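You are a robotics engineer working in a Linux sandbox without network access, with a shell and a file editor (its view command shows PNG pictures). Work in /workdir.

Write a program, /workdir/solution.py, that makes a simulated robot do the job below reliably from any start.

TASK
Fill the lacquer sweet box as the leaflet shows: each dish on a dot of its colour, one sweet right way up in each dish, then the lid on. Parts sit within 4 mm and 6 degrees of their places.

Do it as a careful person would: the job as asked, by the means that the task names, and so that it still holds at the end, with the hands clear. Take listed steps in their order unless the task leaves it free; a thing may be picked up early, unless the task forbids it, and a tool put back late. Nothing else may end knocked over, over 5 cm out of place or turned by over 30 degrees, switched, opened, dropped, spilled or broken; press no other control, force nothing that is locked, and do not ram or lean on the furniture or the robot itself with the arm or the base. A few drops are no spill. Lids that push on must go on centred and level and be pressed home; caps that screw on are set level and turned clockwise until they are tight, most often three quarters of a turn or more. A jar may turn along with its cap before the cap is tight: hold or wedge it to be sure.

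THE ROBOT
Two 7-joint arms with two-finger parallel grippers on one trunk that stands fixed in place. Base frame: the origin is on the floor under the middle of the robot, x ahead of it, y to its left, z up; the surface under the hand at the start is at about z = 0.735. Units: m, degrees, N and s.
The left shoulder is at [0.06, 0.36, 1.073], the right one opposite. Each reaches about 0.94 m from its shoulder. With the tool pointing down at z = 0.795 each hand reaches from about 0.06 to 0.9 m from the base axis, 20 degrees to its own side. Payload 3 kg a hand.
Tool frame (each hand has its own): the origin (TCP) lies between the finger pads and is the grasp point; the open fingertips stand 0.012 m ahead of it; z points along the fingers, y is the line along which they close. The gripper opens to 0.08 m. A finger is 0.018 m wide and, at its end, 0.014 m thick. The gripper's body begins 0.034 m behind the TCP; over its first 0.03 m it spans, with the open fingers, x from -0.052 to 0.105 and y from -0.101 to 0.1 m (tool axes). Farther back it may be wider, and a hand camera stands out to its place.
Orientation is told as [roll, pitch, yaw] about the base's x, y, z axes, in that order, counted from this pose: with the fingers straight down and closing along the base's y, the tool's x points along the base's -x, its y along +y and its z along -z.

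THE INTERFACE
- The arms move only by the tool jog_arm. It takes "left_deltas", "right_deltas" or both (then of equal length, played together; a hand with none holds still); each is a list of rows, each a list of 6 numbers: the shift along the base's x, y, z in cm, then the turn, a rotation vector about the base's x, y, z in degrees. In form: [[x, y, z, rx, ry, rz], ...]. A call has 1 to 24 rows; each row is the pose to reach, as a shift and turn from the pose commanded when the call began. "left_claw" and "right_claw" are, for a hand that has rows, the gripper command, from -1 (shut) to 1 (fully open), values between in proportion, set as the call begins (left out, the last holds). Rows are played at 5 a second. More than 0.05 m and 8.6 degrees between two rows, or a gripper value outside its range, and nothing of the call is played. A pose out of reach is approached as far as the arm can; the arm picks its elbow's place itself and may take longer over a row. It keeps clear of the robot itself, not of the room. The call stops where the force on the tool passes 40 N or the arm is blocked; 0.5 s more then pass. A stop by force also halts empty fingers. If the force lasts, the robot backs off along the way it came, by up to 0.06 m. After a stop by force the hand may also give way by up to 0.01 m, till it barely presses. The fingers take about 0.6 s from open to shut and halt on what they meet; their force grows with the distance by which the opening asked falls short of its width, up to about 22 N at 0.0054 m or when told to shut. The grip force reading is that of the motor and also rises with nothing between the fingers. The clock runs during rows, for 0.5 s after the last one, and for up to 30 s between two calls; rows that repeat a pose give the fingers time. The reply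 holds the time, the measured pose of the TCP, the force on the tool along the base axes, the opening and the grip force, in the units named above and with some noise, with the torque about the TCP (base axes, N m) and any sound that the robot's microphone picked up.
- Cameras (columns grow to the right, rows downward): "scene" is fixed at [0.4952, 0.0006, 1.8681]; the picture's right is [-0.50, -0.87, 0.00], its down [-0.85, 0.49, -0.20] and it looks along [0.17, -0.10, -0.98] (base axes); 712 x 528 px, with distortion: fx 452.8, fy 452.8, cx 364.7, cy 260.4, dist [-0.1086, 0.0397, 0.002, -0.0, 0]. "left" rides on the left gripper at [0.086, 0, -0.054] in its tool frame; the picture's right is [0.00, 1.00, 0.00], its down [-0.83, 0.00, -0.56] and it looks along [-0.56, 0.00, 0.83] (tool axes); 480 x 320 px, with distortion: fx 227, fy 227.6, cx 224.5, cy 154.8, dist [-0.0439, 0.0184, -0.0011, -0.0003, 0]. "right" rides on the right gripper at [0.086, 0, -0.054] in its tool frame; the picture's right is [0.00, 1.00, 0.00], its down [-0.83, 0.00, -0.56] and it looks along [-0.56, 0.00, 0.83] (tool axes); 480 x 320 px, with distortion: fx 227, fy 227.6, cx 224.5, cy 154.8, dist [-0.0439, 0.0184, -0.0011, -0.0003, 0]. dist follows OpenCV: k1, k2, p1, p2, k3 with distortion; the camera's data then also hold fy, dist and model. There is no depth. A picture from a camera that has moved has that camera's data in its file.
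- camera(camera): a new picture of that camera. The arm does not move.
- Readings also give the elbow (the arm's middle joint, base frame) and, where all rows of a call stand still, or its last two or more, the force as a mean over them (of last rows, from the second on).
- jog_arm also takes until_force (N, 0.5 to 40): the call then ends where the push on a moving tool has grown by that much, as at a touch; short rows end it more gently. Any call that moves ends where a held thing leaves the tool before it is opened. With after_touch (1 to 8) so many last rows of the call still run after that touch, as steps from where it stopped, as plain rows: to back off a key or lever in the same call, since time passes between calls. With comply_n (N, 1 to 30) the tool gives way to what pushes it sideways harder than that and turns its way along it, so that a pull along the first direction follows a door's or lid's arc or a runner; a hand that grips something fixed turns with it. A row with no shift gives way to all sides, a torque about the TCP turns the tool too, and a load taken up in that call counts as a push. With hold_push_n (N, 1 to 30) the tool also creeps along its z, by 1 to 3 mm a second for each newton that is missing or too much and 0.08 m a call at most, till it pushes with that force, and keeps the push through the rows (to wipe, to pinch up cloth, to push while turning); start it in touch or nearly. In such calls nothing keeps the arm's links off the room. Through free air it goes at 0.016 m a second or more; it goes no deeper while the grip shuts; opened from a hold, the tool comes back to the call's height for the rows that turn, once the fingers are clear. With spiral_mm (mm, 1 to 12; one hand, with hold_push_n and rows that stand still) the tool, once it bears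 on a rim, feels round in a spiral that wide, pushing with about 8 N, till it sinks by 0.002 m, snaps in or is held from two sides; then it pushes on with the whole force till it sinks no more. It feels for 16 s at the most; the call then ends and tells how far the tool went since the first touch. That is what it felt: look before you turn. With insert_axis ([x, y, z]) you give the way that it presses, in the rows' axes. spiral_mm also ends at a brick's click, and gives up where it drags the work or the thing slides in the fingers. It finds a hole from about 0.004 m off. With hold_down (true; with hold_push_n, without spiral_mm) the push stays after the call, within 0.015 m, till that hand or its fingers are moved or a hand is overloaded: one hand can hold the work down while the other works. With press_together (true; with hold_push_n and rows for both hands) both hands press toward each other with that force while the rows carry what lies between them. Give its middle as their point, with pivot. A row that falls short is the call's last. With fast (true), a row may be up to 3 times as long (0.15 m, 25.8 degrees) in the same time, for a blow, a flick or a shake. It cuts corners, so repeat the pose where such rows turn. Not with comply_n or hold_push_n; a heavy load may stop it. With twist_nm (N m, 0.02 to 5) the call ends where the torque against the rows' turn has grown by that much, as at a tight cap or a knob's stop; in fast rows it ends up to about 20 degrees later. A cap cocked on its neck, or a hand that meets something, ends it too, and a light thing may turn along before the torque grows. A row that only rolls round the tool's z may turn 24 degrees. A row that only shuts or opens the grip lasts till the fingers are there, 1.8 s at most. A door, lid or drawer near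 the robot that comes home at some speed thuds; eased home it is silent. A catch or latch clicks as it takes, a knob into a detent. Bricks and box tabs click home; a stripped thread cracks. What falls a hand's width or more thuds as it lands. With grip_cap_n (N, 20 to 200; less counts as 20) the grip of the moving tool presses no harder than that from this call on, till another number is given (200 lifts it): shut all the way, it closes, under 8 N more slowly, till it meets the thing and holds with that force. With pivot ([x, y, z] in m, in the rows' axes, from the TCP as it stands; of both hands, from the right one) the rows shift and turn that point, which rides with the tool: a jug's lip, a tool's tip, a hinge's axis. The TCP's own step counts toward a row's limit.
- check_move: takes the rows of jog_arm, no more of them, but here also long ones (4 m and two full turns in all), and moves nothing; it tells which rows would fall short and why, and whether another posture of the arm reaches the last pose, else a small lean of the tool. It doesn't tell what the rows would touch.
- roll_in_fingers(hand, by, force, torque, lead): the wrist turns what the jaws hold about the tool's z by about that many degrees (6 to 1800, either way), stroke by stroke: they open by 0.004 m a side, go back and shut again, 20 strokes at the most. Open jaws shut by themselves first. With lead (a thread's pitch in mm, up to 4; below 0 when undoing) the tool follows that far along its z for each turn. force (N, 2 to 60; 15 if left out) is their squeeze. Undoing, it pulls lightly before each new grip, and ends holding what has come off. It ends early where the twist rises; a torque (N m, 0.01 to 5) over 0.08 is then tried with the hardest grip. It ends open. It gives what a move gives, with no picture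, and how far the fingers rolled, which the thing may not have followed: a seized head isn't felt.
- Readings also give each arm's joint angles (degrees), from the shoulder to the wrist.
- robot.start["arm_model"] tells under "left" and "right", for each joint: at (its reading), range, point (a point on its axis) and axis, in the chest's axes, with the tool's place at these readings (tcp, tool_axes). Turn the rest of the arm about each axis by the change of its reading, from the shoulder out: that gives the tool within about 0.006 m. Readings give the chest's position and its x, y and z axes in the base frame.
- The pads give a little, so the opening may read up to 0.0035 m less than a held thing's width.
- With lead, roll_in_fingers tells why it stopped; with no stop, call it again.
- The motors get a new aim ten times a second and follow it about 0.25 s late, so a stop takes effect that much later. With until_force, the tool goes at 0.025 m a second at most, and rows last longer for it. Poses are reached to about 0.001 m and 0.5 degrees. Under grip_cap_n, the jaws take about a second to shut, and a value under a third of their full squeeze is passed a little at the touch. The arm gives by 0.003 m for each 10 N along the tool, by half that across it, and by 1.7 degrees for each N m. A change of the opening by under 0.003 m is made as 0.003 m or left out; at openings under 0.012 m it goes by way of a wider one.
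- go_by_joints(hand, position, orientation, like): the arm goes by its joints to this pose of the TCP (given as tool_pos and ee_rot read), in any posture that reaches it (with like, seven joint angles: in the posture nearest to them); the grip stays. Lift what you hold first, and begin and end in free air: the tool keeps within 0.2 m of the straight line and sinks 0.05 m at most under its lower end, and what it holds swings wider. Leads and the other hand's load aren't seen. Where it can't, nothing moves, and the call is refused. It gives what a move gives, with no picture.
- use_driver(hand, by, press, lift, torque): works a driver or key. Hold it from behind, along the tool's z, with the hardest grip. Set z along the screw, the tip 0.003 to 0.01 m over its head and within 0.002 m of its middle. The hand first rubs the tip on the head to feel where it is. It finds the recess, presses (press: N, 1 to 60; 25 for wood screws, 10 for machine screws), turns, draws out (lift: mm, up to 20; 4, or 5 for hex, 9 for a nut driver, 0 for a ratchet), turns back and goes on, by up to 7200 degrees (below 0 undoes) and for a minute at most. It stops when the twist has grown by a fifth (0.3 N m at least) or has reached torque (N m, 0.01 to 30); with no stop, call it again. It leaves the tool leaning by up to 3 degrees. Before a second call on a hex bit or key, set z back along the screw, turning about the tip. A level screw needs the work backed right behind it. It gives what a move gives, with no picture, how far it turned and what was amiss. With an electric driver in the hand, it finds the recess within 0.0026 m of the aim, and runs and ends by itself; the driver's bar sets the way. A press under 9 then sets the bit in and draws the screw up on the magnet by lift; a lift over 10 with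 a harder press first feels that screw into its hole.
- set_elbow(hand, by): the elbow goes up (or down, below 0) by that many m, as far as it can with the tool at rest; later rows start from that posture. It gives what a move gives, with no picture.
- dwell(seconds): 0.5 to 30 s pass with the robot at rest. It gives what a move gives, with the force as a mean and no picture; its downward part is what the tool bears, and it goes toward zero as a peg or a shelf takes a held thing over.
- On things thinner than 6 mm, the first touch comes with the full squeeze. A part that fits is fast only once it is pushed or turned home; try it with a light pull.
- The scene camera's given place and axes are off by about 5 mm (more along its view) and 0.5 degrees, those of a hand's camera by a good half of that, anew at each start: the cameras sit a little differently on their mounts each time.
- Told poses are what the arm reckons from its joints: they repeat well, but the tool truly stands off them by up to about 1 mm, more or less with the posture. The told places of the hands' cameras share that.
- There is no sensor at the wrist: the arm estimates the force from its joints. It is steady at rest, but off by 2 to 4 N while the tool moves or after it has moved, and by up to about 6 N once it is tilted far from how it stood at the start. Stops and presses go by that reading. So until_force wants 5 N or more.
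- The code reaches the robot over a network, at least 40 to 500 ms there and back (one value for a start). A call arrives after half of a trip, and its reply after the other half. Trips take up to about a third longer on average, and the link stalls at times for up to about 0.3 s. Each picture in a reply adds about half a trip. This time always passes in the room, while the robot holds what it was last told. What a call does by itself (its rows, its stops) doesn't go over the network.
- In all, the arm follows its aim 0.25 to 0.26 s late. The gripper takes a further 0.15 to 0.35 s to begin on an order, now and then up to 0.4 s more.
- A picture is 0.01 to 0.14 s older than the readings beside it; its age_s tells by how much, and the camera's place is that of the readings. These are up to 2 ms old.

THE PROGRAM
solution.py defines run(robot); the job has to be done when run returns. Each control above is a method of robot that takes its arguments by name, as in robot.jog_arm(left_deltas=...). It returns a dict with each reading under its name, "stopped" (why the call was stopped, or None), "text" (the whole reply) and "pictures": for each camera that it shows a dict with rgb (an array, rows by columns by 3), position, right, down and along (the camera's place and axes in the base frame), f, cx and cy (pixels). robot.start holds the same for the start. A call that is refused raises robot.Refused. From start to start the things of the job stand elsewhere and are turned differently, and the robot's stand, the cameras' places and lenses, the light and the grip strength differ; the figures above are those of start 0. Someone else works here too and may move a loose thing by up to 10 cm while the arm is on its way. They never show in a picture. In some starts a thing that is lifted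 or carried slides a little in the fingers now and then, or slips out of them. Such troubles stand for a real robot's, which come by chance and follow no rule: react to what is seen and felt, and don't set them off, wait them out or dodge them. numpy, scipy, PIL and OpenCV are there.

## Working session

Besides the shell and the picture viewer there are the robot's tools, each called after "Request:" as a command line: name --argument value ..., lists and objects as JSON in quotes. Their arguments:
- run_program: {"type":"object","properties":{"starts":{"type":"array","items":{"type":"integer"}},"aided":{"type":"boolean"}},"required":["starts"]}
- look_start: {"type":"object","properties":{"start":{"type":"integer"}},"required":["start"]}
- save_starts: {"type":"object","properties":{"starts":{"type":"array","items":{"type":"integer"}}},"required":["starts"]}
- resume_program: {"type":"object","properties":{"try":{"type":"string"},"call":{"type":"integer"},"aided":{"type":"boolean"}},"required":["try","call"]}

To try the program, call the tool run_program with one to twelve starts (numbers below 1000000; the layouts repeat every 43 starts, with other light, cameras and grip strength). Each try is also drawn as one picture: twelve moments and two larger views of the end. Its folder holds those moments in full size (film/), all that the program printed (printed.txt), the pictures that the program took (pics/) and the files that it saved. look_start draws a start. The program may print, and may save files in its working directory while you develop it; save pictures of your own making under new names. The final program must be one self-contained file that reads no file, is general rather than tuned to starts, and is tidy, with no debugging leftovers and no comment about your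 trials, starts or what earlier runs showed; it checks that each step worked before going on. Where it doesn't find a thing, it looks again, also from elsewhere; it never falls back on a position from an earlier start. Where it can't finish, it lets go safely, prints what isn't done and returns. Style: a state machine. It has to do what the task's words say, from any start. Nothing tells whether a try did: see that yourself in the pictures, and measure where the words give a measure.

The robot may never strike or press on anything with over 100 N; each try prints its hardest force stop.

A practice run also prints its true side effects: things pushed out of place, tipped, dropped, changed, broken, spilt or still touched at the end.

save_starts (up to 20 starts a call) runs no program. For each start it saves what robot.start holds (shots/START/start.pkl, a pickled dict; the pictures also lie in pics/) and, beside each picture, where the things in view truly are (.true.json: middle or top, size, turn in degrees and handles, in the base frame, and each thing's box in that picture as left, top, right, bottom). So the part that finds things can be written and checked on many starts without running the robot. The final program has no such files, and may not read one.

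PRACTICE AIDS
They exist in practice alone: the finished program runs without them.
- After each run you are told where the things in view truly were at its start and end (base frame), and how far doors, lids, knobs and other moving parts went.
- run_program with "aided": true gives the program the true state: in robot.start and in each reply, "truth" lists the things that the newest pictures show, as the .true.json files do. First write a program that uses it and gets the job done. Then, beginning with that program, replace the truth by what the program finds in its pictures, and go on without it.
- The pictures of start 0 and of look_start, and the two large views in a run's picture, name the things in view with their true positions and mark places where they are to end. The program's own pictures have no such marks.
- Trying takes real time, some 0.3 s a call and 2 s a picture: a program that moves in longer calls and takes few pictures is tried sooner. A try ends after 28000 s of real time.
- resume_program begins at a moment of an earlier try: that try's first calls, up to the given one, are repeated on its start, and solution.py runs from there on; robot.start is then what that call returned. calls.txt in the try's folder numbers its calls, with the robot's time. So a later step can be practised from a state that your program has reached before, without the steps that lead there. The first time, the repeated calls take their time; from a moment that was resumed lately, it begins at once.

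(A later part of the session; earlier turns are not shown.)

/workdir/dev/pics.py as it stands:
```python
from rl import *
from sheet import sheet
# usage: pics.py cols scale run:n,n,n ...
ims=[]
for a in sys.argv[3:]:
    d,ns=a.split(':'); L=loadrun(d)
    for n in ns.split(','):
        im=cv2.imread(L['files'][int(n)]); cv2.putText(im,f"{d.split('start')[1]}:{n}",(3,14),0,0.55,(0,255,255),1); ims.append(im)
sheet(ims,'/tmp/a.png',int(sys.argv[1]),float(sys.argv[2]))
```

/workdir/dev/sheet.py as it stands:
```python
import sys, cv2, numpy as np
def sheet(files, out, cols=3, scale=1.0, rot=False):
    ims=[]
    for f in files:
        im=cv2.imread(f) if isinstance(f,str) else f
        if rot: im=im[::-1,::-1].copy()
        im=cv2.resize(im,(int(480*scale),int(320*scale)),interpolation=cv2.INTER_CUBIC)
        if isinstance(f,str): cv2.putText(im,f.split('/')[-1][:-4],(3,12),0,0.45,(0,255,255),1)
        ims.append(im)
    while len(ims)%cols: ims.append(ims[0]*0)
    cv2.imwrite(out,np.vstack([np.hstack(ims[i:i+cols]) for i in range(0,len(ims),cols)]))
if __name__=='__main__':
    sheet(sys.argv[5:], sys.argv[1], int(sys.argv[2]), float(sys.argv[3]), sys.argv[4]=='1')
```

View /tmp/a.png

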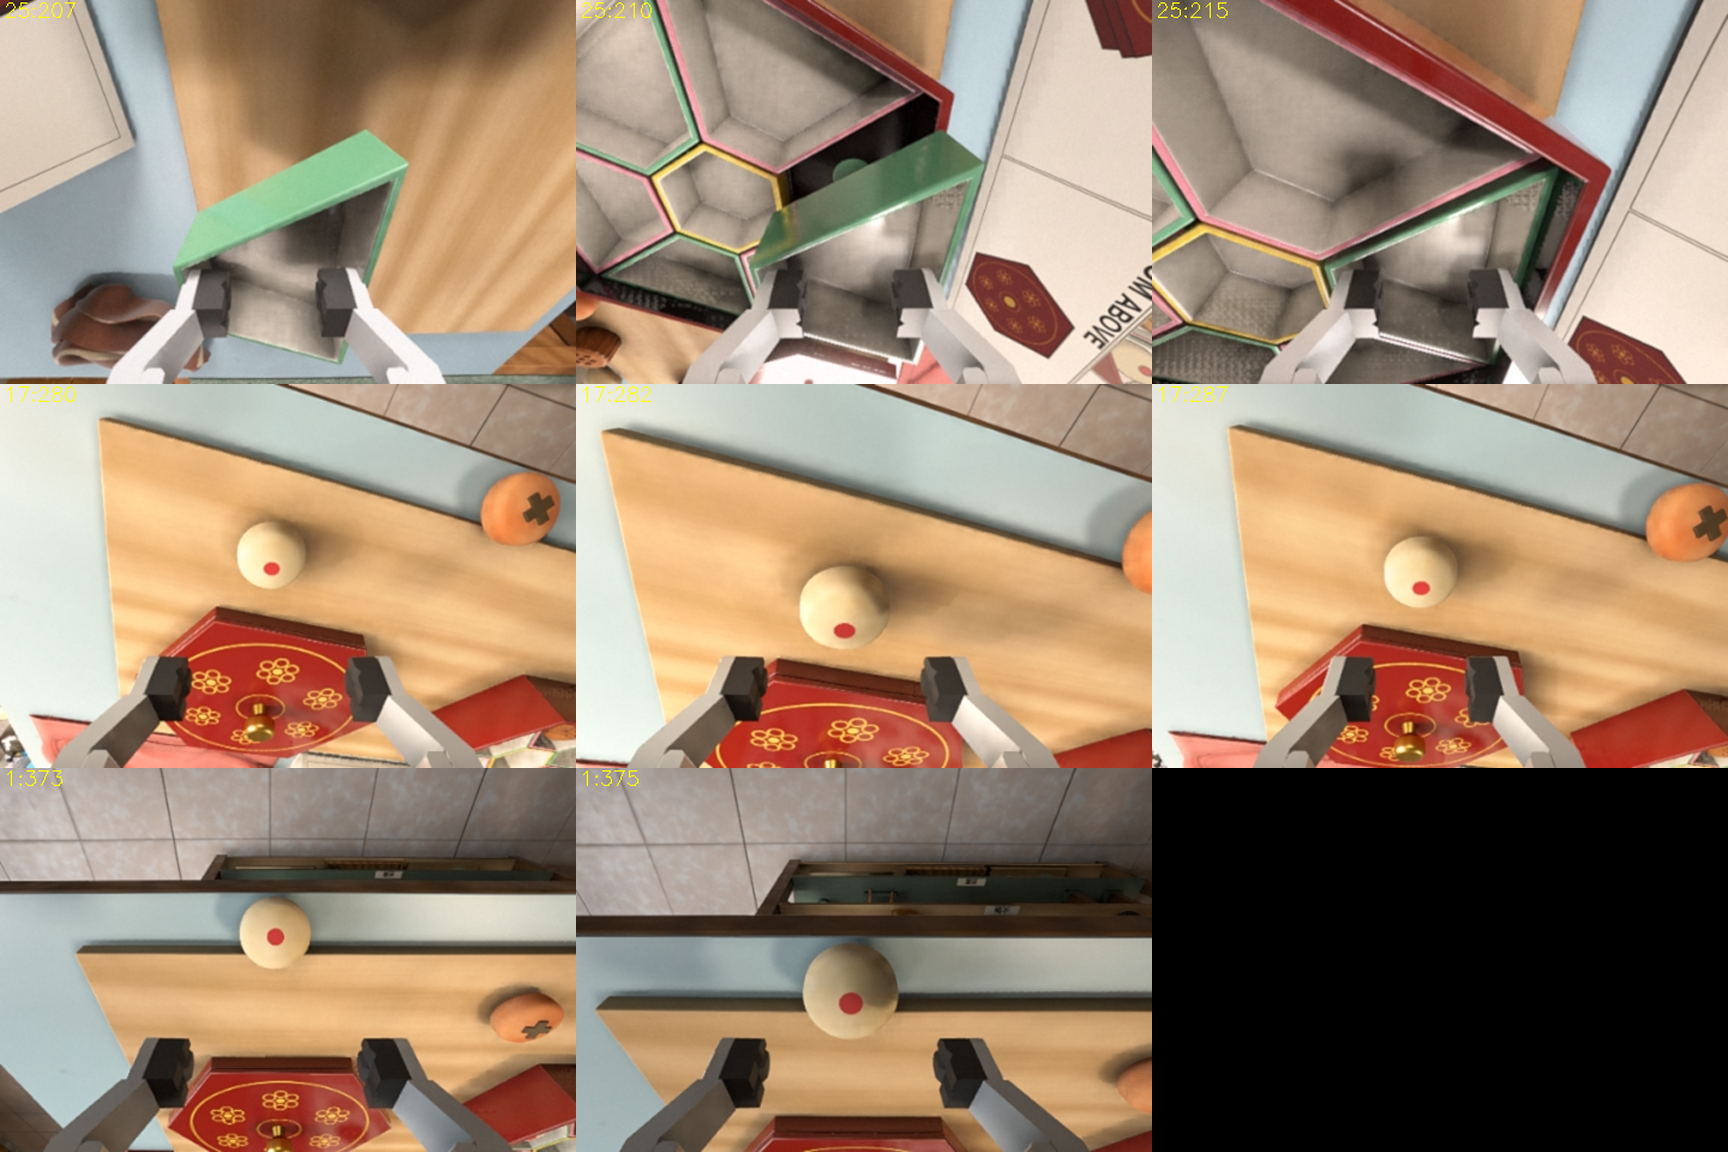

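```bash
cd /workdir && for s in 1 17; do awk '/== drop_sweet/{p=1} /== choose/{p=0} p' runs/013_start$s/out.txt | grep -E "check_hand|INSPECT|o=0.05|o=0.049" | sed -E 's/ sh [0-9.]+//; s/ yaw [-0-9.]+//g; s/F\[.*\]//' | cut -c1-170 | awk '/o=0/{if(!seen)print; seen=1; next}{seen=0; print}'; done; python dev/pics.py 4 1.0 013_start1:246,332,365,454,474 013_start17:212,252,272
```

```text
   check_hand mooncake [0.7333, -0.0709, 0.8283] tilt 1.5 m 0.93 | true [0.732, -0.071, 0.817] tilt 0 err [1.1, 0.1, -0.7]
   check_hand mooncake [0.7312, -0.0717, 0.8011] tilt 1.3 m 0.78 | true [0.731, -0.071, 0.79] tilt 0 err [-0.0, -0.6, -0.9]
249 t=486.9 r [0.7297, -0.0728, 0.7952] [-0.2, 0.3, 44.8]  o=0.0501 g=0.1
INSPECT mooncake [0.7331, -0.0709, 0.78] tilt 0.0 m 0.75 | true [0.731, -0.072, 0.769] tilt 0 err [2.1, 1.1, -1.0]
   check_hand mooncake [0.7322, -0.188, 0.8285] tilt 1.5 m 0.81 | true [0.733, -0.189, 0.817] tilt 1 err [-0.5, 0.8, -0.5]
   check_hand mooncake [0.7308, -0.1885, 0.802] tilt 2.3 m 0.77 | true [0.732, -0.19, 0.791] tilt 1 err [-0.8, 1.1, -1.0]
282 t=543.3 r [0.7318, -0.1919, 0.7945] [-0.3, 0.1, 105.5]  o=0.0498 g=0.0
INSPECT mooncake [0.7326, -0.192, 0.78] tilt 0.0 m 0.65 | true [0.732, -0.191, 0.769] tilt 0 err [0.6, -1.0, -1.0]
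   check_hand mooncake [0.6313, -0.1305, 0.8286] tilt 0.7 m 0.89 | true [0.63, -0.131, 0.818] tilt 1 err [1.1, 0.6, -1.4]
   check_hand mooncake [0.6295, -0.132, 0.8015] tilt 1.2 m 0.64 | true [0.628, -0.132, 0.791] tilt 1 err [1.3, 0.2, -1.5]
315 t=602.2 r [0.628, -0.1318, 0.7942] [-0.1, 0.0, 15.1]  o=0.0498 g=0.0
INSPECT mooncake [0.6281, -0.1329, 0.78] tilt 0.0 m 0.58 | true [0.628, -0.132, 0.769] tilt 0 err [0.1, -0.9, -1.0]
   check_hand pastry [0.6636, -0.1904, 0.8357] tilt 4.3 m 0.52 | true [0.665, -0.189, 0.822] tilt 0 err [-1.7, -2.3, 1.2]
   check_hand pastry [0.6632, -0.1897, 0.8095] tilt 3.9 m 0.54 | true [0.665, -0.188, 0.795] tilt 0 err [-2.1, -2.5, 2.0]
335 t=634.4 r [0.6652, -0.1879, 0.7942] [0.1, -0.1, 75.0]  o=0.0501 g=0.1
INSPECT pastry [0.6659, -0.1874, 0.781] tilt 0.0 m 0.84 | true [0.666, -0.187, 0.769] tilt 0 err [-0.1, -0.4, -0.5]
   check_hand pastry [0.7651, -0.1294, 0.8357] tilt 6.9 m 0.57 | true [0.767, -0.13, 0.822] tilt 1 err [-3.4, 0.6, 1.3]
   check_hand pastry [0.7668, -0.1301, 0.8085] tilt 7.2 m 0.62 | true [0.768, -0.131, 0.795] tilt 1 err [-2.7, 0.9, 1.1]
368 t=691.7 r [0.7671, -0.1309, 0.7947] [-0.1, 0.2, 14.8]  o=0.0504 g=0.1
INSPECT pastry [0.7687, -0.1309, 0.781] tilt 0.0 m 0.79 | true [0.768, -0.131, 0.769] tilt 0 err [0.7, 0.1, -0.5]
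   check_hand pastry [0.6628, -0.0706, 0.8339] tilt 6.6 m 0.64 | true [0.664, -0.071, 0.821] tilt 1 err [-0.7, -1.0, 0.5]
   check_hand pastry [0.6617, -0.0701, 0.8082] tilt 6.8 m 0.58 | true [0.663, -0.07, 0.795] tilt 1 err [-1.2, -1.6, 0.8]
457 t=812.6 r [0.6627, -0.0718, 0.7944] [-0.1, -0.2, 105.0]  o=0.0501 g=0.0
INSPECT pastry [0.6625, -0.0705, 0.781] tilt 0.0 m 0.80 | true [0.663, -0.07, 0.769] tilt 0 err [-0.5, -0.5, -0.5]
   check_hand persimmon [0.6978, -0.1304, 0.8293] tilt 1.1 m 0.90 | true [0.698, -0.13, 0.819] tilt 0 err [-0.4, -0.4, -0.2]
   check_hand persimmon [0.6967, -0.1307, 0.8032] tilt 0.9 m 0.60 | true [0.696, -0.131, 0.793] tilt 0 err [0.5, 0.3, -0.3]
477 t=846.6 r [0.6969, -0.1309, 0.7949] [0.1, 0.0, 60.0]  o=0.0504 g=0.0
INSPECT persimmon [0.6992, -0.1297, 0.777] tilt 0.0 m 0.67 | true [0.697, -0.131, 0.767] tilt 0 err [2.2, 1.3, -0.5]
   check_hand mooncake [0.7334, -0.2197, 0.8285] tilt 2.3 m 0.96 | true [0.733, -0.221, 0.817] tilt 0 err [-0.0, 1.1, -0.4]
   check_hand mooncake [0.7314, -0.2183, 0.8012] tilt 2.4 m 0.88 | true [0.731, -0.22, 0.79] tilt 0 err [-0.1, 1.6, -0.8]
215 t=372.2 r [0.73, -0.2213, 0.7946] [0.0, 0.2, 45.0]  o=0.05 g=0.0
INSPECT mooncake [0.7313, -0.2214, 0.78] tilt 0.0 m 0.54 | true [0.731, -0.222, 0.769] tilt 0 err [0.3, 0.6, -1.0]
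   check_hand mooncake [0.6321, -0.2795, 0.8279] tilt 1.3 m 0.85 | true [0.631, -0.28, 0.817] tilt 0 err [0.8, 0.5, -1.1]
   check_hand mooncake [0.6292, -0.2799, 0.8008] tilt 0.8 m 0.67 | true [0.628, -0.281, 0.79] tilt 0 err [1.0, 1.1, -1.2]
235 t=400.2 r [0.6268, -0.2799, 0.7946] [0.0, -0.1, 15.2]  o=0.0495 g=0.0
INSPECT mooncake [0.6282, -0.2801, 0.78] tilt 0.0 m 0.60 | true [0.628, -0.281, 0.769] tilt 0 err [0.2, 0.9, -1.0]
   check_hand mooncake [0.7318, -0.3375, 0.8281] tilt 0.8 m 0.71 | true [0.733, -0.34, 0.817] tilt 1 err [-1.1, 2.6, -0.9]
   check_hand mooncake [0.731, -0.3381, 0.8008] tilt 0.5 m 0.75 | true [0.732, -0.34, 0.79] tilt 1 err [-0.9, 1.9, -1.2]
255 t=428.3 r [0.7312, -0.3406, 0.795] [-0.5, -0.2, 105.3]  o=0.05 g=0.0
INSPECT mooncake [0.733, -0.341, 0.78] tilt 0.0 m 0.85 | true [0.733, -0.341, 0.769] tilt 0 err [-0.0, 0.0, -1.0]
   check_hand pastry [0.6627, -0.3381, 0.8346] tilt 6.8 m 0.62 | true [0.665, -0.339, 0.821] tilt 0 err [-3.6, 0.3, 1.2]
   check_hand pastry [0.6654, -0.3372, 0.8079] tilt 7.2 m 0.65 | true [0.666, -0.339, 0.795] tilt 0 err [-2.1, 1.3, 0.5]
275 t=457.2 r [0.6632, -0.3399, 0.7946] [0.1, 0.1, 45.1]  o=0.05 g=0.1
INSPECT pastry [0.6638, -0.339, 0.781] tilt 0.0 m 0.82 | true [0.664, -0.34, 0.769] tilt 0 err [-0.2, 1.0, -0.5]
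```

View /tmp/a.png

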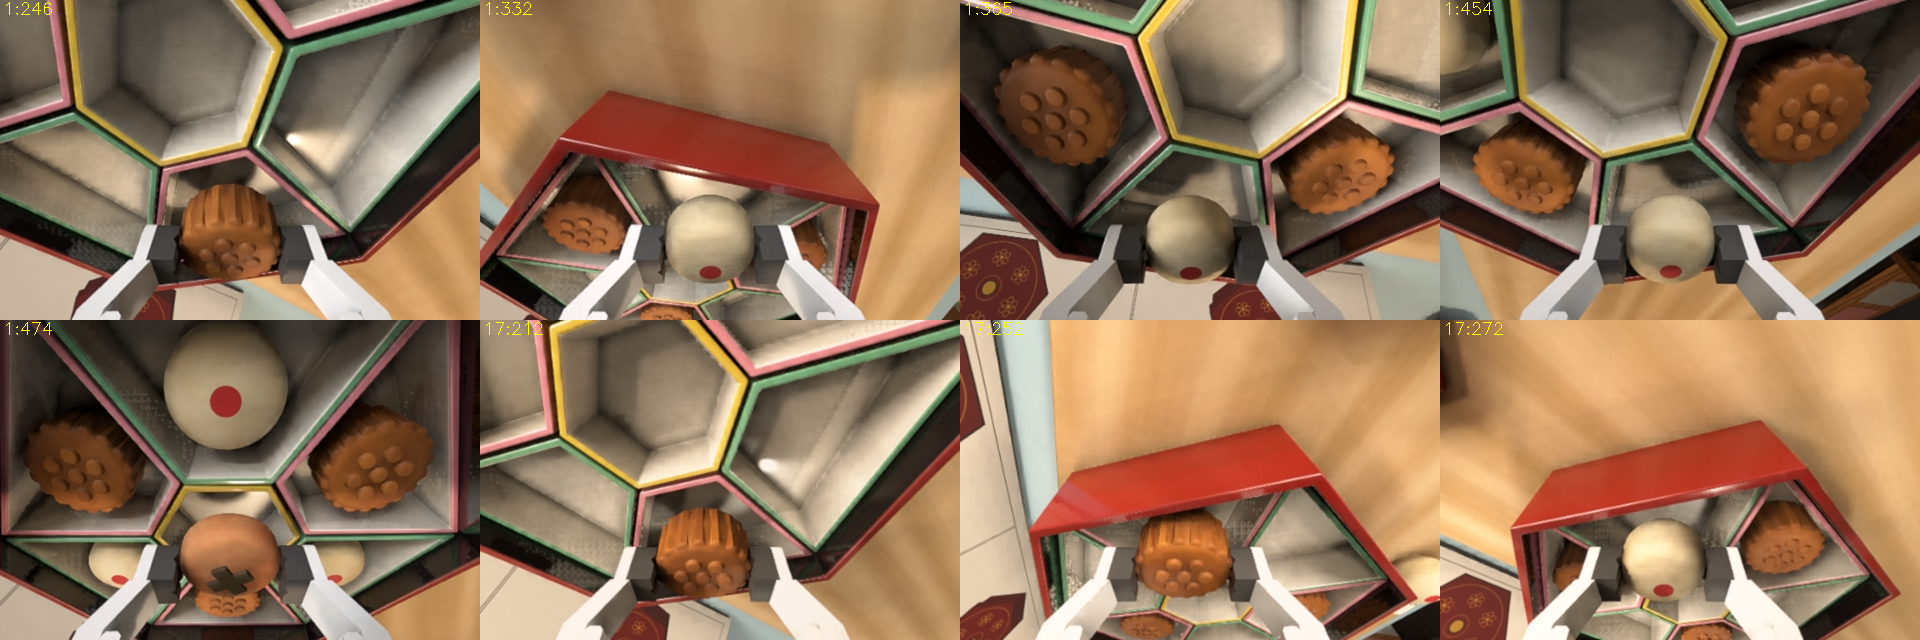

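```bash
cd /workdir; ls; wc -l src/*.py dev/*.py; cat build.sh; cat src/p1.py
```

```text
build.sh
dev
pics
runs
shots
solution.py
src
start0
   142 src/p1.py
   400 src/p2.py
   350 src/p3.py
   380 src/p4.py
    32 dev/b1.py
    30 dev/b2.py
    30 dev/b3.py
    51 dev/base.py
    56 dev/c1.py
     5 dev/ds.py
    21 dev/e1.py
    42 dev/e2.py
    41 dev/e3.py
    43 dev/e4.py
    44 dev/e5.py
    17 dev/endcheck.py
    22 dev/exp1.py
    50 dev/geo.py
    18 dev/geo2.py
    22 dev/lay.py
   107 dev/old_collect.py
    30 dev/ov.py
     9 dev/pics.py
    25 dev/rl.py
    13 dev/sheet.py
    79 dev/shim.py
    52 dev/t1.py
    32 dev/t2.py
    18 dev/t3.py
    13 dev/t4.py
    12 dev/t_pos.py
    31 dev/tp.py
    13 dev/tv.py
    68 dev/v1.py
    10 dev/x1.py
    21 dev/x2.py
  2329 total
#!/bin/bash
cd /workdir
if [ "$1" = final ]; then cat src/p[1-9].py > solution.py; else cat src/p[1-9].py dev/shim.py > solution.py; fi
python -c "import ast;ast.parse(open('/workdir/solution.py').read())" && wc -l solution.py
"""Fill the lacquer sweet box: seven dishes, one sweet in each, then the lid.

Units are metres and degrees, in the base frame. The pose of a thing is that of
the middle of its top face; a fan dish's x axis points to its wide side.
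"""
from dataclasses import dataclass, field, replace
from itertools import product

import cv2
import numpy as np
from scipy.spatial.transform import Rotation

# ---------------------------------------------------------------- the things

TABLE_Z = 0.735
BOARD_Z = 0.747
BOX_FLOOR_Z = 0.753
DISH_FLOOR = 0.003
DOT_RADIUS, DOT_RING, DOT_DEPTH = 0.0122, 0.0679, 0.0393
FAN_RING = 0.0647                   # from the box's middle to a seated fan dish's
BOARD_HALF = np.array([0.17, 0.45])

DISHES = ("yellow", "pink", "green")
SWEETS = ("mooncake", "pastry", "persimmon")
FILLING = {"pink": "mooncake", "green": "pastry", "yellow": "persimmon"}

HEIGHT = {"board": 0.012, "box": 0.046, "lid": 0.016, "yellow": 0.028, "pink": 0.028,
          "green": 0.028, "mooncake": 0.024, "pastry": 0.025, "persimmon": 0.021}
RADIUS = {"mooncake": 0.021, "pastry": 0.0222, "persimmon": 0.022}
ROUNDING = {"mooncake": 0.003, "pastry": 0.0115, "persimmon": 0.009}
TAPER = {"box": 0.0, "lid": -0.0023, "yellow": 0.0018, "pink": 0.0018, "green": 0.0018}
SYMMETRY = {"board": 180, "box": 120, "lid": 60, "yellow": 60, "pink": 360, "green": 360}
UP = np.array([0.0, 0.0, 1.0])


def heading(angle):
    """Level unit vectors at these angles from the x axis."""
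    a = np.radians(angle)
    return np.stack([np.cos(a), np.sin(a), np.zeros_like(a)], -1)


def about(axis, angle):
    return Rotation.from_euler(axis, angle, degrees=True).as_matrix()


def turned(vector):
    return Rotation.from_rotvec(vector).as_matrix()


def wrap(angle, period=360.0, middle=0.0):
    return (angle - middle + period / 2) % period - period / 2 + middle


def unit(v):
    return v / (np.linalg.norm(v, axis=-1, keepdims=True) + 1e-12)


def apart(a, b):
    """Level distance between two points."""
    return float(np.hypot(a[0] - b[0], a[1] - b[1]))


def at_height(point, z):
    return np.array([point[0], point[1], z])


class Polygon:
    """A convex outline, given by the direction and the distance of each side."""

    def __init__(self, angles, distances, wall=0.0):
        self.angles = np.array(angles, float)
        self.normals = heading(self.angles)
        self.distances = np.array(distances, float)
        self.wall = wall

    def corners(self, inset=0.0, z=0.0):
        """Corner k is where side k begins."""
        n, d = self.normals[:, :2], self.distances - inset
        return np.array([[*np.linalg.solve([n[k - 1], n[k]], [d[k - 1], d[k]]), z]
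                         for k in range(len(d))])

    def outside(self, points):
        """How far the points lie beyond the outline; negative within it."""
        return (points @ self.normals.T - self.distances).max(-1)


SIX = np.arange(6) * 60.0
FAN = Polygon([0, 120, 180, 240], [0.03215, 0.03155, 0.03215, 0.03155], 0.00265)
SHAPE = {"pink": FAN, "green": FAN,
         "yellow": Polygon(SIX, [0.0304] * 6, 0.0026),
         "box": Polygon(SIX, [0.10255] * 6, 0.0047),
         "lid": Polygon(SIX, [0.1072] * 6),
         "board": Polygon([0, 90, 180, 270], np.tile(BOARD_HALF, 2))}


@dataclass(eq=False)
class Thing:
    kind: str
    top: np.ndarray
    axes: np.ndarray = field(default_factory=lambda: np.eye(3))
    match: float = 0.0      # share of the outline in view that a picture confirmed
    shown: float = 0.0      # share of the outline that was in view
    evidence: float = 0.0   # number of outline points confirmed

    @property
    def yaw(self):
        return float(np.degrees(np.arctan2(self.axes[1, 0], self.axes[0, 0])))

    @property
    def tilt(self):
        return float(np.degrees(np.arccos(min(1.0, self.axes[2, 2]))))

    @property
    def middle(self):
        return self.top - self.axes[:, 2] * HEIGHT[self.kind] / 2

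    @property
    def foot(self):
        return self.top - self.axes[:, 2] * HEIGHT[self.kind]

    def to_base(self, points):
        return self.top + np.asarray(points) @ self.axes.T

    def to_own(self, points):
        return (np.asarray(points) - self.top) @ self.axes

    def outside(self, points):
        """Level distance of the points from the thing; negative over it."""
        points = np.asarray(points)
        if self.kind in SWEETS:
            return np.linalg.norm((points - self.middle)[..., :2], axis=-1) - RADIUS[self.kind]
        return SHAPE[self.kind].outside((points - self.top) @ about("z", self.yaw))

    def hull(self):
        """Points whose convex hull holds the thing."""
        ring = (RADIUS[self.kind] * heading(np.arange(0, 360, 30)) if self.kind in SWEETS
                else SHAPE[self.kind].corners())
        return self.to_base(np.vstack([ring, ring - UP * HEIGHT[self.kind]]))


def standing(kind, point, yaw=0.0, support=BOARD_Z):
    return Thing(kind, at_height(point, support + HEIGHT[kind]), about("z", yaw))
```

```bash
cd /workdir; cat src/p2.py
```

```text
# ---------------------------------------------------------------- pictures

# A picture is split into three planes: tint (green against magenta, blind to
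# wood, white and black), warmth (red against blue, blind to shade) and light.
TINT, WARMTH, LIGHT = np.eye(3)
ANY_CONTRAST = np.zeros(3)
COLOUR = {"yellow": TINT, "green": TINT, "pink": -TINT, "box": -TINT, "lid": -TINT}


class View:
    """A hand camera's picture with the pose of the tool that carried it."""

    def __init__(self, picture, tcp, tool, opening, mount):
        rgb = np.asarray(picture["rgb"], np.float32)
        red, green, blue = rgb[..., 0], rgb[..., 1], rgb[..., 2]
        total = red + green + blue
        self.planes = np.dstack([green - 0.55 * red - 0.45 * blue,
                                 200 * (red - blue) / (total + 30), total / 10])
        self.focus = np.array([picture["f"], picture.get("fy", picture["f"])])
        self.centre = np.array([picture["cx"], picture["cy"]])
        self.distortion = picture.get("dist", [0.0] * 5)[:4]
        self.tcp, self.tool = tcp, tool
        self.set_mount(*mount)
        self.clear = np.ones(total.shape, np.float32)
        for side in (-1, 1):
            pad = product((-0.012, 0.012), (-0.003, 0.018), (-0.012, 0.016))
            shank = [*product((-0.012, 0.012), (-0.003, 0.018), (-0.006,)),
                     *product((-0.016, 0.016), (0.012, 0.055), (-0.045,))]
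            for block in (list(pad), shank):
                self.hide(tcp + ((np.array(block) + [0, opening / 2, 0]) * [1, side, 1]) @ tool.T)

    def set_mount(self, place, axes):
        self.eye, self.axes = self.tcp + self.tool @ place, self.tool @ axes

    def project(self, points):
        q = (points - self.eye) @ self.axes
        xy = np.clip(q[..., :2] / np.maximum(q[..., 2:], 1e-3), -2.5, 2.5)
        x, y = xy[..., 0], xy[..., 1]
        k1, k2, p1, p2 = self.distortion
        r = x * x + y * y
        gain = 1 + k1 * r + k2 * r * r
        bent = np.stack([x * gain + 2 * p1 * x * y + p2 * (r + 2 * x * x),
                         y * gain + 2 * p2 * x * y + p1 * (r + 2 * y * y)], -1)
        return bent * self.focus + self.centre

    def hide(self, points):
        """Leave out the part of the picture that lies behind these points' hull."""
        cv2.fillConvexPoly(self.clear, cv2.convexHull(self.project(points).astype(np.int32)), 0)

    def read(self, pixels):
        """The planes at a grid of pixels, and whether each pixel is in plain view."""
        u, v = np.moveaxis(pixels.astype(np.float32), -1, 0)
        return (cv2.remap(self.planes, u, v, cv2.INTER_LINEAR),
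                cv2.remap(self.clear, u, v, cv2.INTER_LINEAR) > 0.99)

    def find_edges(self, points, along, outward, colour, reach):
        """Look across each outline point for the step in colour that belongs to it."""
        pixels = self.project(points)
        tangent = unit(self.project(points + 2e-4 * along) - pixels)
        normal = tangent[:, ::-1] * [1, -1]
        normal *= np.sign(((self.project(points + 2e-4 * outward) - pixels) * normal).sum(1))[:, None]
        offsets = np.arange(-reach - 2, reach + 2.1, 0.5)
        lines = pixels[:, None] + offsets[:, None] * normal[:, None]
        profile, clear = self.read(lines)
        for side in (-1, 1):
            profile += self.read(lines + side * tangent[:, None])[0]
        steps = (profile[:, :-2] - profile[:, 2:]) / 3
        strength = np.where(colour.any(1)[:, None], (steps * colour[:, None]).sum(2),
                            np.linalg.norm(steps, axis=2))
        strength = cv2.GaussianBlur(strength, (7, 1), 1.0)
        offsets = offsets[1:-1]
        nearness = 1 - 0.3 * (offsets / (reach + 1)) ** 2
        best = np.argmax((strength * nearness)[:, 2:-2], 1) + 2
        before, peak, after = (strength[np.arange(len(best)), best + k] for k in (-1, 0, 1))
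        shift = offsets[best] + 0.25 * (before - after) / np.minimum(before - 2 * peak + after, -1e-6)
        clear = clear.all(1)
        found = clear & (peak > 2.0) & (peak >= before) & (peak >= after)
        return pixels + shift[:, None] * normal, normal, found, clear


# An outline is an array of rows: point, direction along the edge, direction out
# of the coloured side, and the colour of that side.

def line(start, end, outward, colour, spacing):
    count = max(4, int(np.linalg.norm(end - start) / spacing))
    points = start + np.linspace(0.08, 0.92, count)[:, None] * (end - start)
    return np.hstack([points, np.tile([*unit(end - start), *outward, *colour], (count, 1))])


def circle(middle, radius, colour, count=20):
    angles = np.arange(count) * 360 / count
    return np.hstack([middle + radius * heading(angles), heading(angles + 90), heading(angles),
                      np.tile(colour, (count, 1))])


def walls_outline(kind, eye):
    shape, colour, height = SHAPE[kind], COLOUR[kind], HEIGHT[kind]
    spacing = 0.002 if kind in DISHES else 0.004
    rim, inner = shape.corners(), shape.corners(shape.wall)
    foot = shape.corners(TAPER[kind], -height)
    slope = (shape.normals @ eye - shape.distances) / max(eye[2], 0.01)
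    hidden = slope < TAPER[kind] / height + 0.02
    rows = []
    for k, normal in enumerate(shape.normals):
        j = (k + 1) % len(rim)
        if shape.wall:
            rows.append(line(inner[k], inner[j], -normal, colour, spacing))
        if hidden[k]:
            rows.append(line(rim[k], rim[j], normal, colour, spacing))
        elif slope[k] > 0.3 and kind != "box":
            rows.append(line(foot[k], foot[j], normal, colour, spacing))
            for corner, other, neighbour in ((k, j, k - 1), (j, k, j)):
                if hidden[neighbour]:
                    rows.append(line(foot[corner], rim[corner], unit(rim[corner] - rim[other]),
                                     colour, spacing))
    return rows


def across(sight, count):
    """A ring of unit vectors square to a line of sight."""
    toward = unit(sight)
    first = unit(np.cross(toward, [1.0, 0.01, 0.0]))
    return heading(np.arange(count) * 360 / count) @ [first, np.cross(toward, first), toward]


def sweet_outline(kind, eye):
    radius, rounding, half = RADIUS[kind], ROUNDING[kind], HEIGHT[kind] / 2
    sight = eye + half * UP
    toward, round_about = unit(sight), across(sight, 48)
    outward = unit(round_about + toward * radius / np.linalg.norm(sight))
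    points = ((radius - rounding) * unit(outward * [1, 1, 0]) + rounding * outward
              + ((half - rounding) * np.sign(outward[:, 2:]) - half) * UP)
    colour = ANY_CONTRAST if kind == "pastry" else WARMTH - 0.5 * TINT
    rows = [np.hstack([points, np.cross(toward, round_about), outward, np.tile(colour, (48, 1))])]
    if kind == "pastry":
        rows.append(circle(np.zeros(3), 0.005, -TINT, 32))
    return rows


def outline(kind, eye, dots=()):
    """The edges that a thing shows to an eye, in the thing's own frame."""
    if kind in SWEETS:
        return np.vstack(sweet_outline(kind, eye))
    if kind == "board":
        corners = SHAPE[kind].corners()
        return np.vstack([line(corners[k], corners[(k + 1) % 4], normal, WARMTH, 0.01)
                          for k, normal in enumerate(SHAPE[kind].normals)])
    rows = walls_outline(kind, eye)
    if kind == "lid":
        rows += [circle(np.zeros(3), 0.0968, TINT, 72), circle(np.zeros(3), 0.0948, -TINT, 72)]
        rows += [circle(0.062 * heading(angle), 0.0043, TINT, 10) for angle in SIX]
    for colour, place in dots:
        rows.append(circle(place - DOT_DEPTH * UP, DOT_RADIUS, COLOUR[colour]))
    return np.vstack(rows)


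# How far a fit may move a pose: x, y, z, and the turns about them in radians.
LEVEL = np.array([0.05, 0.05, 0.0, 0.0, 0.0, 0.5])
LOOSE = np.array([0.05, 0.05, 0.01, 0.15, 0.15, 0.5])
UPRIGHT = np.array([0.05, 0.05, 0.005, 0.0, 0.0, 0.5])
ROUND = np.array([0.05, 0.05, 0.0003, 0.0, 0.0, 0.0])
GRIPPED = np.array([0.005, 0.005, 0.005, 0.03, 0.03, 0.1])
FIXED = np.zeros(6)
MOUNT = np.array([0.005, 0.005, 0.005, 0.01, 0.01, 0.01])
BLUR = 0.3      # pixels by which blur may widen all coloured areas


def fit(thing, views, slack=LEVEL, reaches=(6, 4, 2, 2), dots=(), mount=None, depth=1.0):
    """Fit a thing's outline, down to a depth under its top, to pictures.

    With a mount, fit the camera's mount too and return both.
    """
    slack = np.r_[slack, np.zeros(6) if mount is None else MOUNT, BLUR]
    free = np.flatnonzero(slack)

    def posed(x):
        new_mount = mount and (mount[0] + x[6:9], turned(x[9:12]) @ mount[1])
        for view in views if mount else ():
            view.set_mount(*new_mount)
        return Thing(thing.kind, thing.top + x[:3], turned(x[3:6]) @ thing.axes), new_mount

    def misses(x):
        guess = posed(x)[0]
        return np.concatenate([((view.project(guess.to_base(points)) - edge) * normal).sum(1)
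                               for view, points, edge, normal in pairs]) + x[12]

    x = np.zeros(13)
    for reach in reaches:
        guess, pairs, in_view, total = posed(x)[0], [], 0, 0
        for view in views:
            rows = outline(thing.kind, guess.to_own(view.eye), dots)
            rows = rows[rows[:, 2] > -depth]
            edge, normal, found, clear = view.find_edges(
                guess.to_base(rows[:, :3]), rows[:, 3:6] @ guess.axes.T,
                rows[:, 6:9] @ guess.axes.T, rows[:, 9:], reach)
            pairs.append((view, rows[found, :3], edge[found], normal[found]))
            in_view, total = in_view + clear.sum(), total + len(rows)
        for _ in range(4):
            miss = misses(x)
            slopes = np.stack([(misses(x + 1e-6 * np.eye(13)[k]) - miss) / 1e-6 for k in free], 1)
            weighted = slopes.T / (1 + (miss / max(0.5, reach / 3)) ** 2)
            prior = slack[free] ** -2.0
            x[free] -= np.linalg.solve(weighted @ slopes + np.diag(prior), weighted @ miss + prior * x[free])
    miss = misses(x)
    result, new_mount = posed(x)
    result.match = float((np.abs(miss) < (1.6 if thing.kind in SWEETS else 1.0)).sum() / max(in_view, 1))
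    result.shown = in_view / total
    result.evidence = result.match * in_view
    return (result, new_mount) if mount else result


# ---------------------------------------------------------------- finding things

class Plan:
    """Pictures laid onto a level plane, as a map of square cells."""

    def __init__(self, views, middle, half, z, cell):
        self.cell = cell
        x, y = (middle[k] + np.arange(-half[k], half[k], cell) for k in (0, 1))
        self.points = np.stack([*np.meshgrid(x, y, indexing="ij"), np.full((len(x), len(y)), z)], -1)
        self.planes = np.zeros(self.points.shape, np.float32)
        self.clear = np.zeros(self.points.shape[:2], bool)
        for view in views:
            planes, clear = view.read(view.project(self.points))
            self.planes[clear] = planes[clear]
            self.clear |= clear
        self.tint, self.warmth, self.light = np.moveaxis(self.planes, -1, 0)

    def stencil(self, half):
        """Offsets of the cells of a square stencil from its middle."""
        steps = np.arange(-int(half / self.cell), int(half / self.cell) + 1) * self.cell
        return np.stack([*np.meshgrid(steps, steps, indexing="ij"), np.zeros((len(steps),) * 2)], -1)

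    def contrast(self, values, plus, minus):
        """Mean of the values under one mask less their mean under another, at each cell."""
        kernel = (plus / plus.sum() - minus / minus.sum()).astype(np.float32)
        return cv2.filter2D((values * self.clear).astype(np.float32), -1, kernel,
                            borderType=cv2.BORDER_CONSTANT)

    def peaks(self, score, least, spacing, most):
        score = score.copy()
        for _ in range(most):
            cell = np.unravel_index(np.argmax(score), score.shape)
            if score[cell] < least:
                return
            yield cell
            score[np.linalg.norm(self.points - self.points[cell], axis=-1) < spacing] = -np.inf

    def match_shape(self, kind, values, plus, minus, yaws, least, most):
        """Poses where the values are high in one band round the outline and low in another."""
        shape = SHAPE[kind]
        size = np.linalg.norm(shape.corners(), axis=1).max()
        offsets = self.stencil(size + max(minus[1], 0) + self.cell)
        scores = []
        for yaw in yaws:
            beyond = shape.outside(offsets @ about("z", yaw))
            scores.append(self.contrast(values, *((beyond >= low) & (beyond <= high)
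                                                  for low, high in (plus, minus))))
        scores = np.array(scores)
        return [Thing(kind, self.points[cell], about("z", yaws[scores[:, cell[0], cell[1]].argmax()]))
                for cell in self.peaks(scores.max(0), least, 0.7 * size, most)]


# Colour and place of the box's dots; the box's x axis points to a green one.
DOTS = [("yellow", np.zeros(3))] + [(("green", "pink")[k % 2], DOT_RING * heading(SIX[k])) for k in range(6)]


def confirmed(things, least):
    """The things that their pictures bear out, best first, one to a place."""
    kept = []
    for thing in sorted(things, key=lambda t: -t.evidence):
        if (thing.match > least and thing.shown > 0.45
                and all(other.outside(thing.middle) > 0.008 for other in kept)):
            kept.append(thing)
    return kept


def search_plan(view, z, cell):
    """A plan of the part of a level plane that a picture shows best."""
    ahead = view.axes[:, 2] * (z - view.eye[2]) / min(view.axes[2, 2], -0.3)
    half = np.clip(1.1 * np.linalg.norm(ahead), 0.18, 0.45)
    return Plan([view], view.eye + ahead, (half, half), z, cell)


def find_box(view, dots, near_yaw=None):
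    """The box by its red rim; its dots, or else its former yaw, tell which way round it is."""
    plan = search_plan(view, BOARD_Z + HEIGHT["box"], 0.003)
    guesses = plan.match_shape("box", np.clip(-plan.tint / 30, 0, 1), (-0.005, 0.0), (-0.02, -0.01),
                               np.arange(-30, 30, 4.0), 0.2, 2)
    fits = []
    for guess in guesses:
        rim = fit(guess, [view], reaches=(8, 5, 3))
        yaws = (rim.yaw, rim.yaw + 60) if near_yaw is None else (wrap(rim.yaw, 60, near_yaw),)
        fits += [fit(standing("box", rim.top, yaw), [view], dots=dots) for yaw in yaws]
    return confirmed(fits, 0.35)[:1]


def find_lid(view, support=BOARD_Z):
    plan = search_plan(view, support + HEIGHT["lid"], 0.004)
    guesses = plan.match_shape("lid", np.clip(-plan.tint / 25, 0, 1), (-0.04, 0.0), (0.008, 0.02),
                               np.arange(-30, 30, 5.0), 0.35, 2)
    return confirmed([fit(guess, [view], reaches=(12, 8, 4, 2, 2)) for guess in guesses], 0.38)[:1]


def find_board(views, near):
    plan = Plan(views, near, (0.45, 0.75), BOARD_Z, 0.01)
    guess = plan.match_shape("board", np.clip(plan.warmth / 20, 0, 1), (-0.03, 0.0), (0.005, 0.03),
                             np.arange(-30, 31, 2.0), -np.inf, 1)[0]
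    return fit(guess, views, reaches=(14, 8, 4, 3))


def find_dishes(view, kinds=DISHES, slack=LEVEL, support=BOARD_Z):
    plan = search_plan(view, support + HEIGHT["pink"], 0.002)
    guesses = []
    for kind in kinds:
        values = np.clip(plan.planes @ COLOUR[kind] / 16, -0.3, 1)
        guesses += plan.match_shape(kind, values, (-0.003, 0.0), (-0.011, -0.006),
                                    np.arange(0, SYMMETRY[kind], 6.0), 0.15, 6)
    fits = [fit(guess, [view], slack) for guess in guesses]
    return confirmed([dish for dish in fits if dish.shown > 0.65], 0.55)


def sweet_kind(middle, view):
    """Tell by its colours which sweet, if any, lies at this place."""
    points = middle + np.sqrt(np.linspace(0.01, 1, 16))[:, None, None] * 0.016 * across(view.eye - middle, 32)
    planes, clear = view.read(view.project(points))
    if clear.mean() < 0.8:
        return None
    tint, warmth, light = planes[clear].T
    hue = tint / (light + 3)
    if 6 < np.median(warmth) < 36 and -0.1 < np.median(hue) < 0.35 and np.percentile(hue, 2) < -0.3:
        return "pastry"
    if np.median(warmth) > 42 and -0.8 < np.median(hue) < -0.1:
        calyx = (np.percentile(hue, 95) - np.median(hue)
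                 - np.percentile(warmth, 5) / np.percentile(warmth, 70))
        return "persimmon" if calyx > -0.62 else "mooncake"
    return None


def resting_poses(kind, point, board):
    """How a sweet may lie near a point: on the board, aslant on its edge, or on the table."""
    shape = SHAPE["board"]
    beyond = shape.normals @ board.to_own(point) - shape.distances
    overhang, outward = beyond.max(), board.axes @ shape.normals[beyond.argmax()]
    poses = []
    if overhang < 0.012:
        poses.append(standing(kind, point))
    if -0.004 < overhang < 0.03:
        axes = turned(np.cross(UP, outward) * np.arctan2(0.007, np.clip(overhang, 0.009, 0.019)))
        middle = at_height(point, TABLE_Z + 0.007 + HEIGHT[kind] / 2)
        poses.append(Thing(kind, middle + axes[:, 2] * HEIGHT[kind] / 2, axes))
    if overhang > 0.012:
        poses.append(standing(kind, point, support=TABLE_Z))
    return poses


def fit_sweet(kind, point, view, board, slack=ROUND):
    """The sweet that shows at a point: by its red dot if a pastry, else by its middle."""
    fits = []
    for pose in resting_poses(kind, point, board):
        mark = pose.top if kind == "pastry" else pose.middle
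        pose.top += view.eye + (point - view.eye) * (mark[2] - view.eye[2]) / (point[2] - view.eye[2]) - mark
        fits.append(fit(pose, [view], slack, (10, 6, 3, 2)))

    def merit(sweet):
        overhang = board.outside(sweet.middle)
        low, high = ((0.003, 0.022) if sweet.tilt > 5 else
                     (-1.0, 0.003) if sweet.top[2] - HEIGHT[kind] > TABLE_Z + 0.006 else (0.017, 1.0))
        return sweet.match - 50 * max(low - overhang, overhang - high, 0.0)

    return max(fits, key=merit)


def find_sweets(view, board, slack=ROUND):
    plan = search_plan(view, BOARD_Z + 0.012, 0.002)
    radius = np.linalg.norm(plan.stencil(0.038), axis=-1)
    hue = plan.tint / (plan.light + 3)
    orange = np.clip((plan.warmth - 12 * hue - 42) / 12, 0, 1) * (hue > -0.9) * (hue < 0.1)
    score = plan.contrast(orange, radius < 0.02, (radius > 0.03) & (radius < 0.038))
    marks = [("persimmon", plan.points[cell]) for cell in plan.peaks(score, 0.25, 0.035, 12)]
    plan = search_plan(view, BOARD_Z + HEIGHT["pastry"], 0.0015)
    radius = np.linalg.norm(plan.stencil(0.015), axis=-1)
    ring = (radius > 0.009) & (radius < 0.015)
    red = np.clip(-plan.tint / (plan.light + 3), 0, 1)
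    score = plan.contrast(red, radius < 0.004, ring)
    score -= 4 * cv2.filter2D(red, -1, ring.astype(np.float32) / ring.sum())
    marks += [("pastry", plan.points[cell]) for cell in plan.peaks(score, 0.3, 0.035, 8)]
    found = []
    for guess, point in marks:
        if apart(point, view.eye) > 1.25 * (view.eye[2] - point[2]):
            continue
        sweet = fit_sweet(guess, point, view, board, slack)
        kind = sweet_kind(sweet.middle, view)
        if kind == "mooncake" and guess == "persimmon":
            found.append(fit_sweet(kind, sweet.middle, view, board, slack))
        elif kind == guess:
            found.append(sweet)
    return confirmed(found, 0.45)
```

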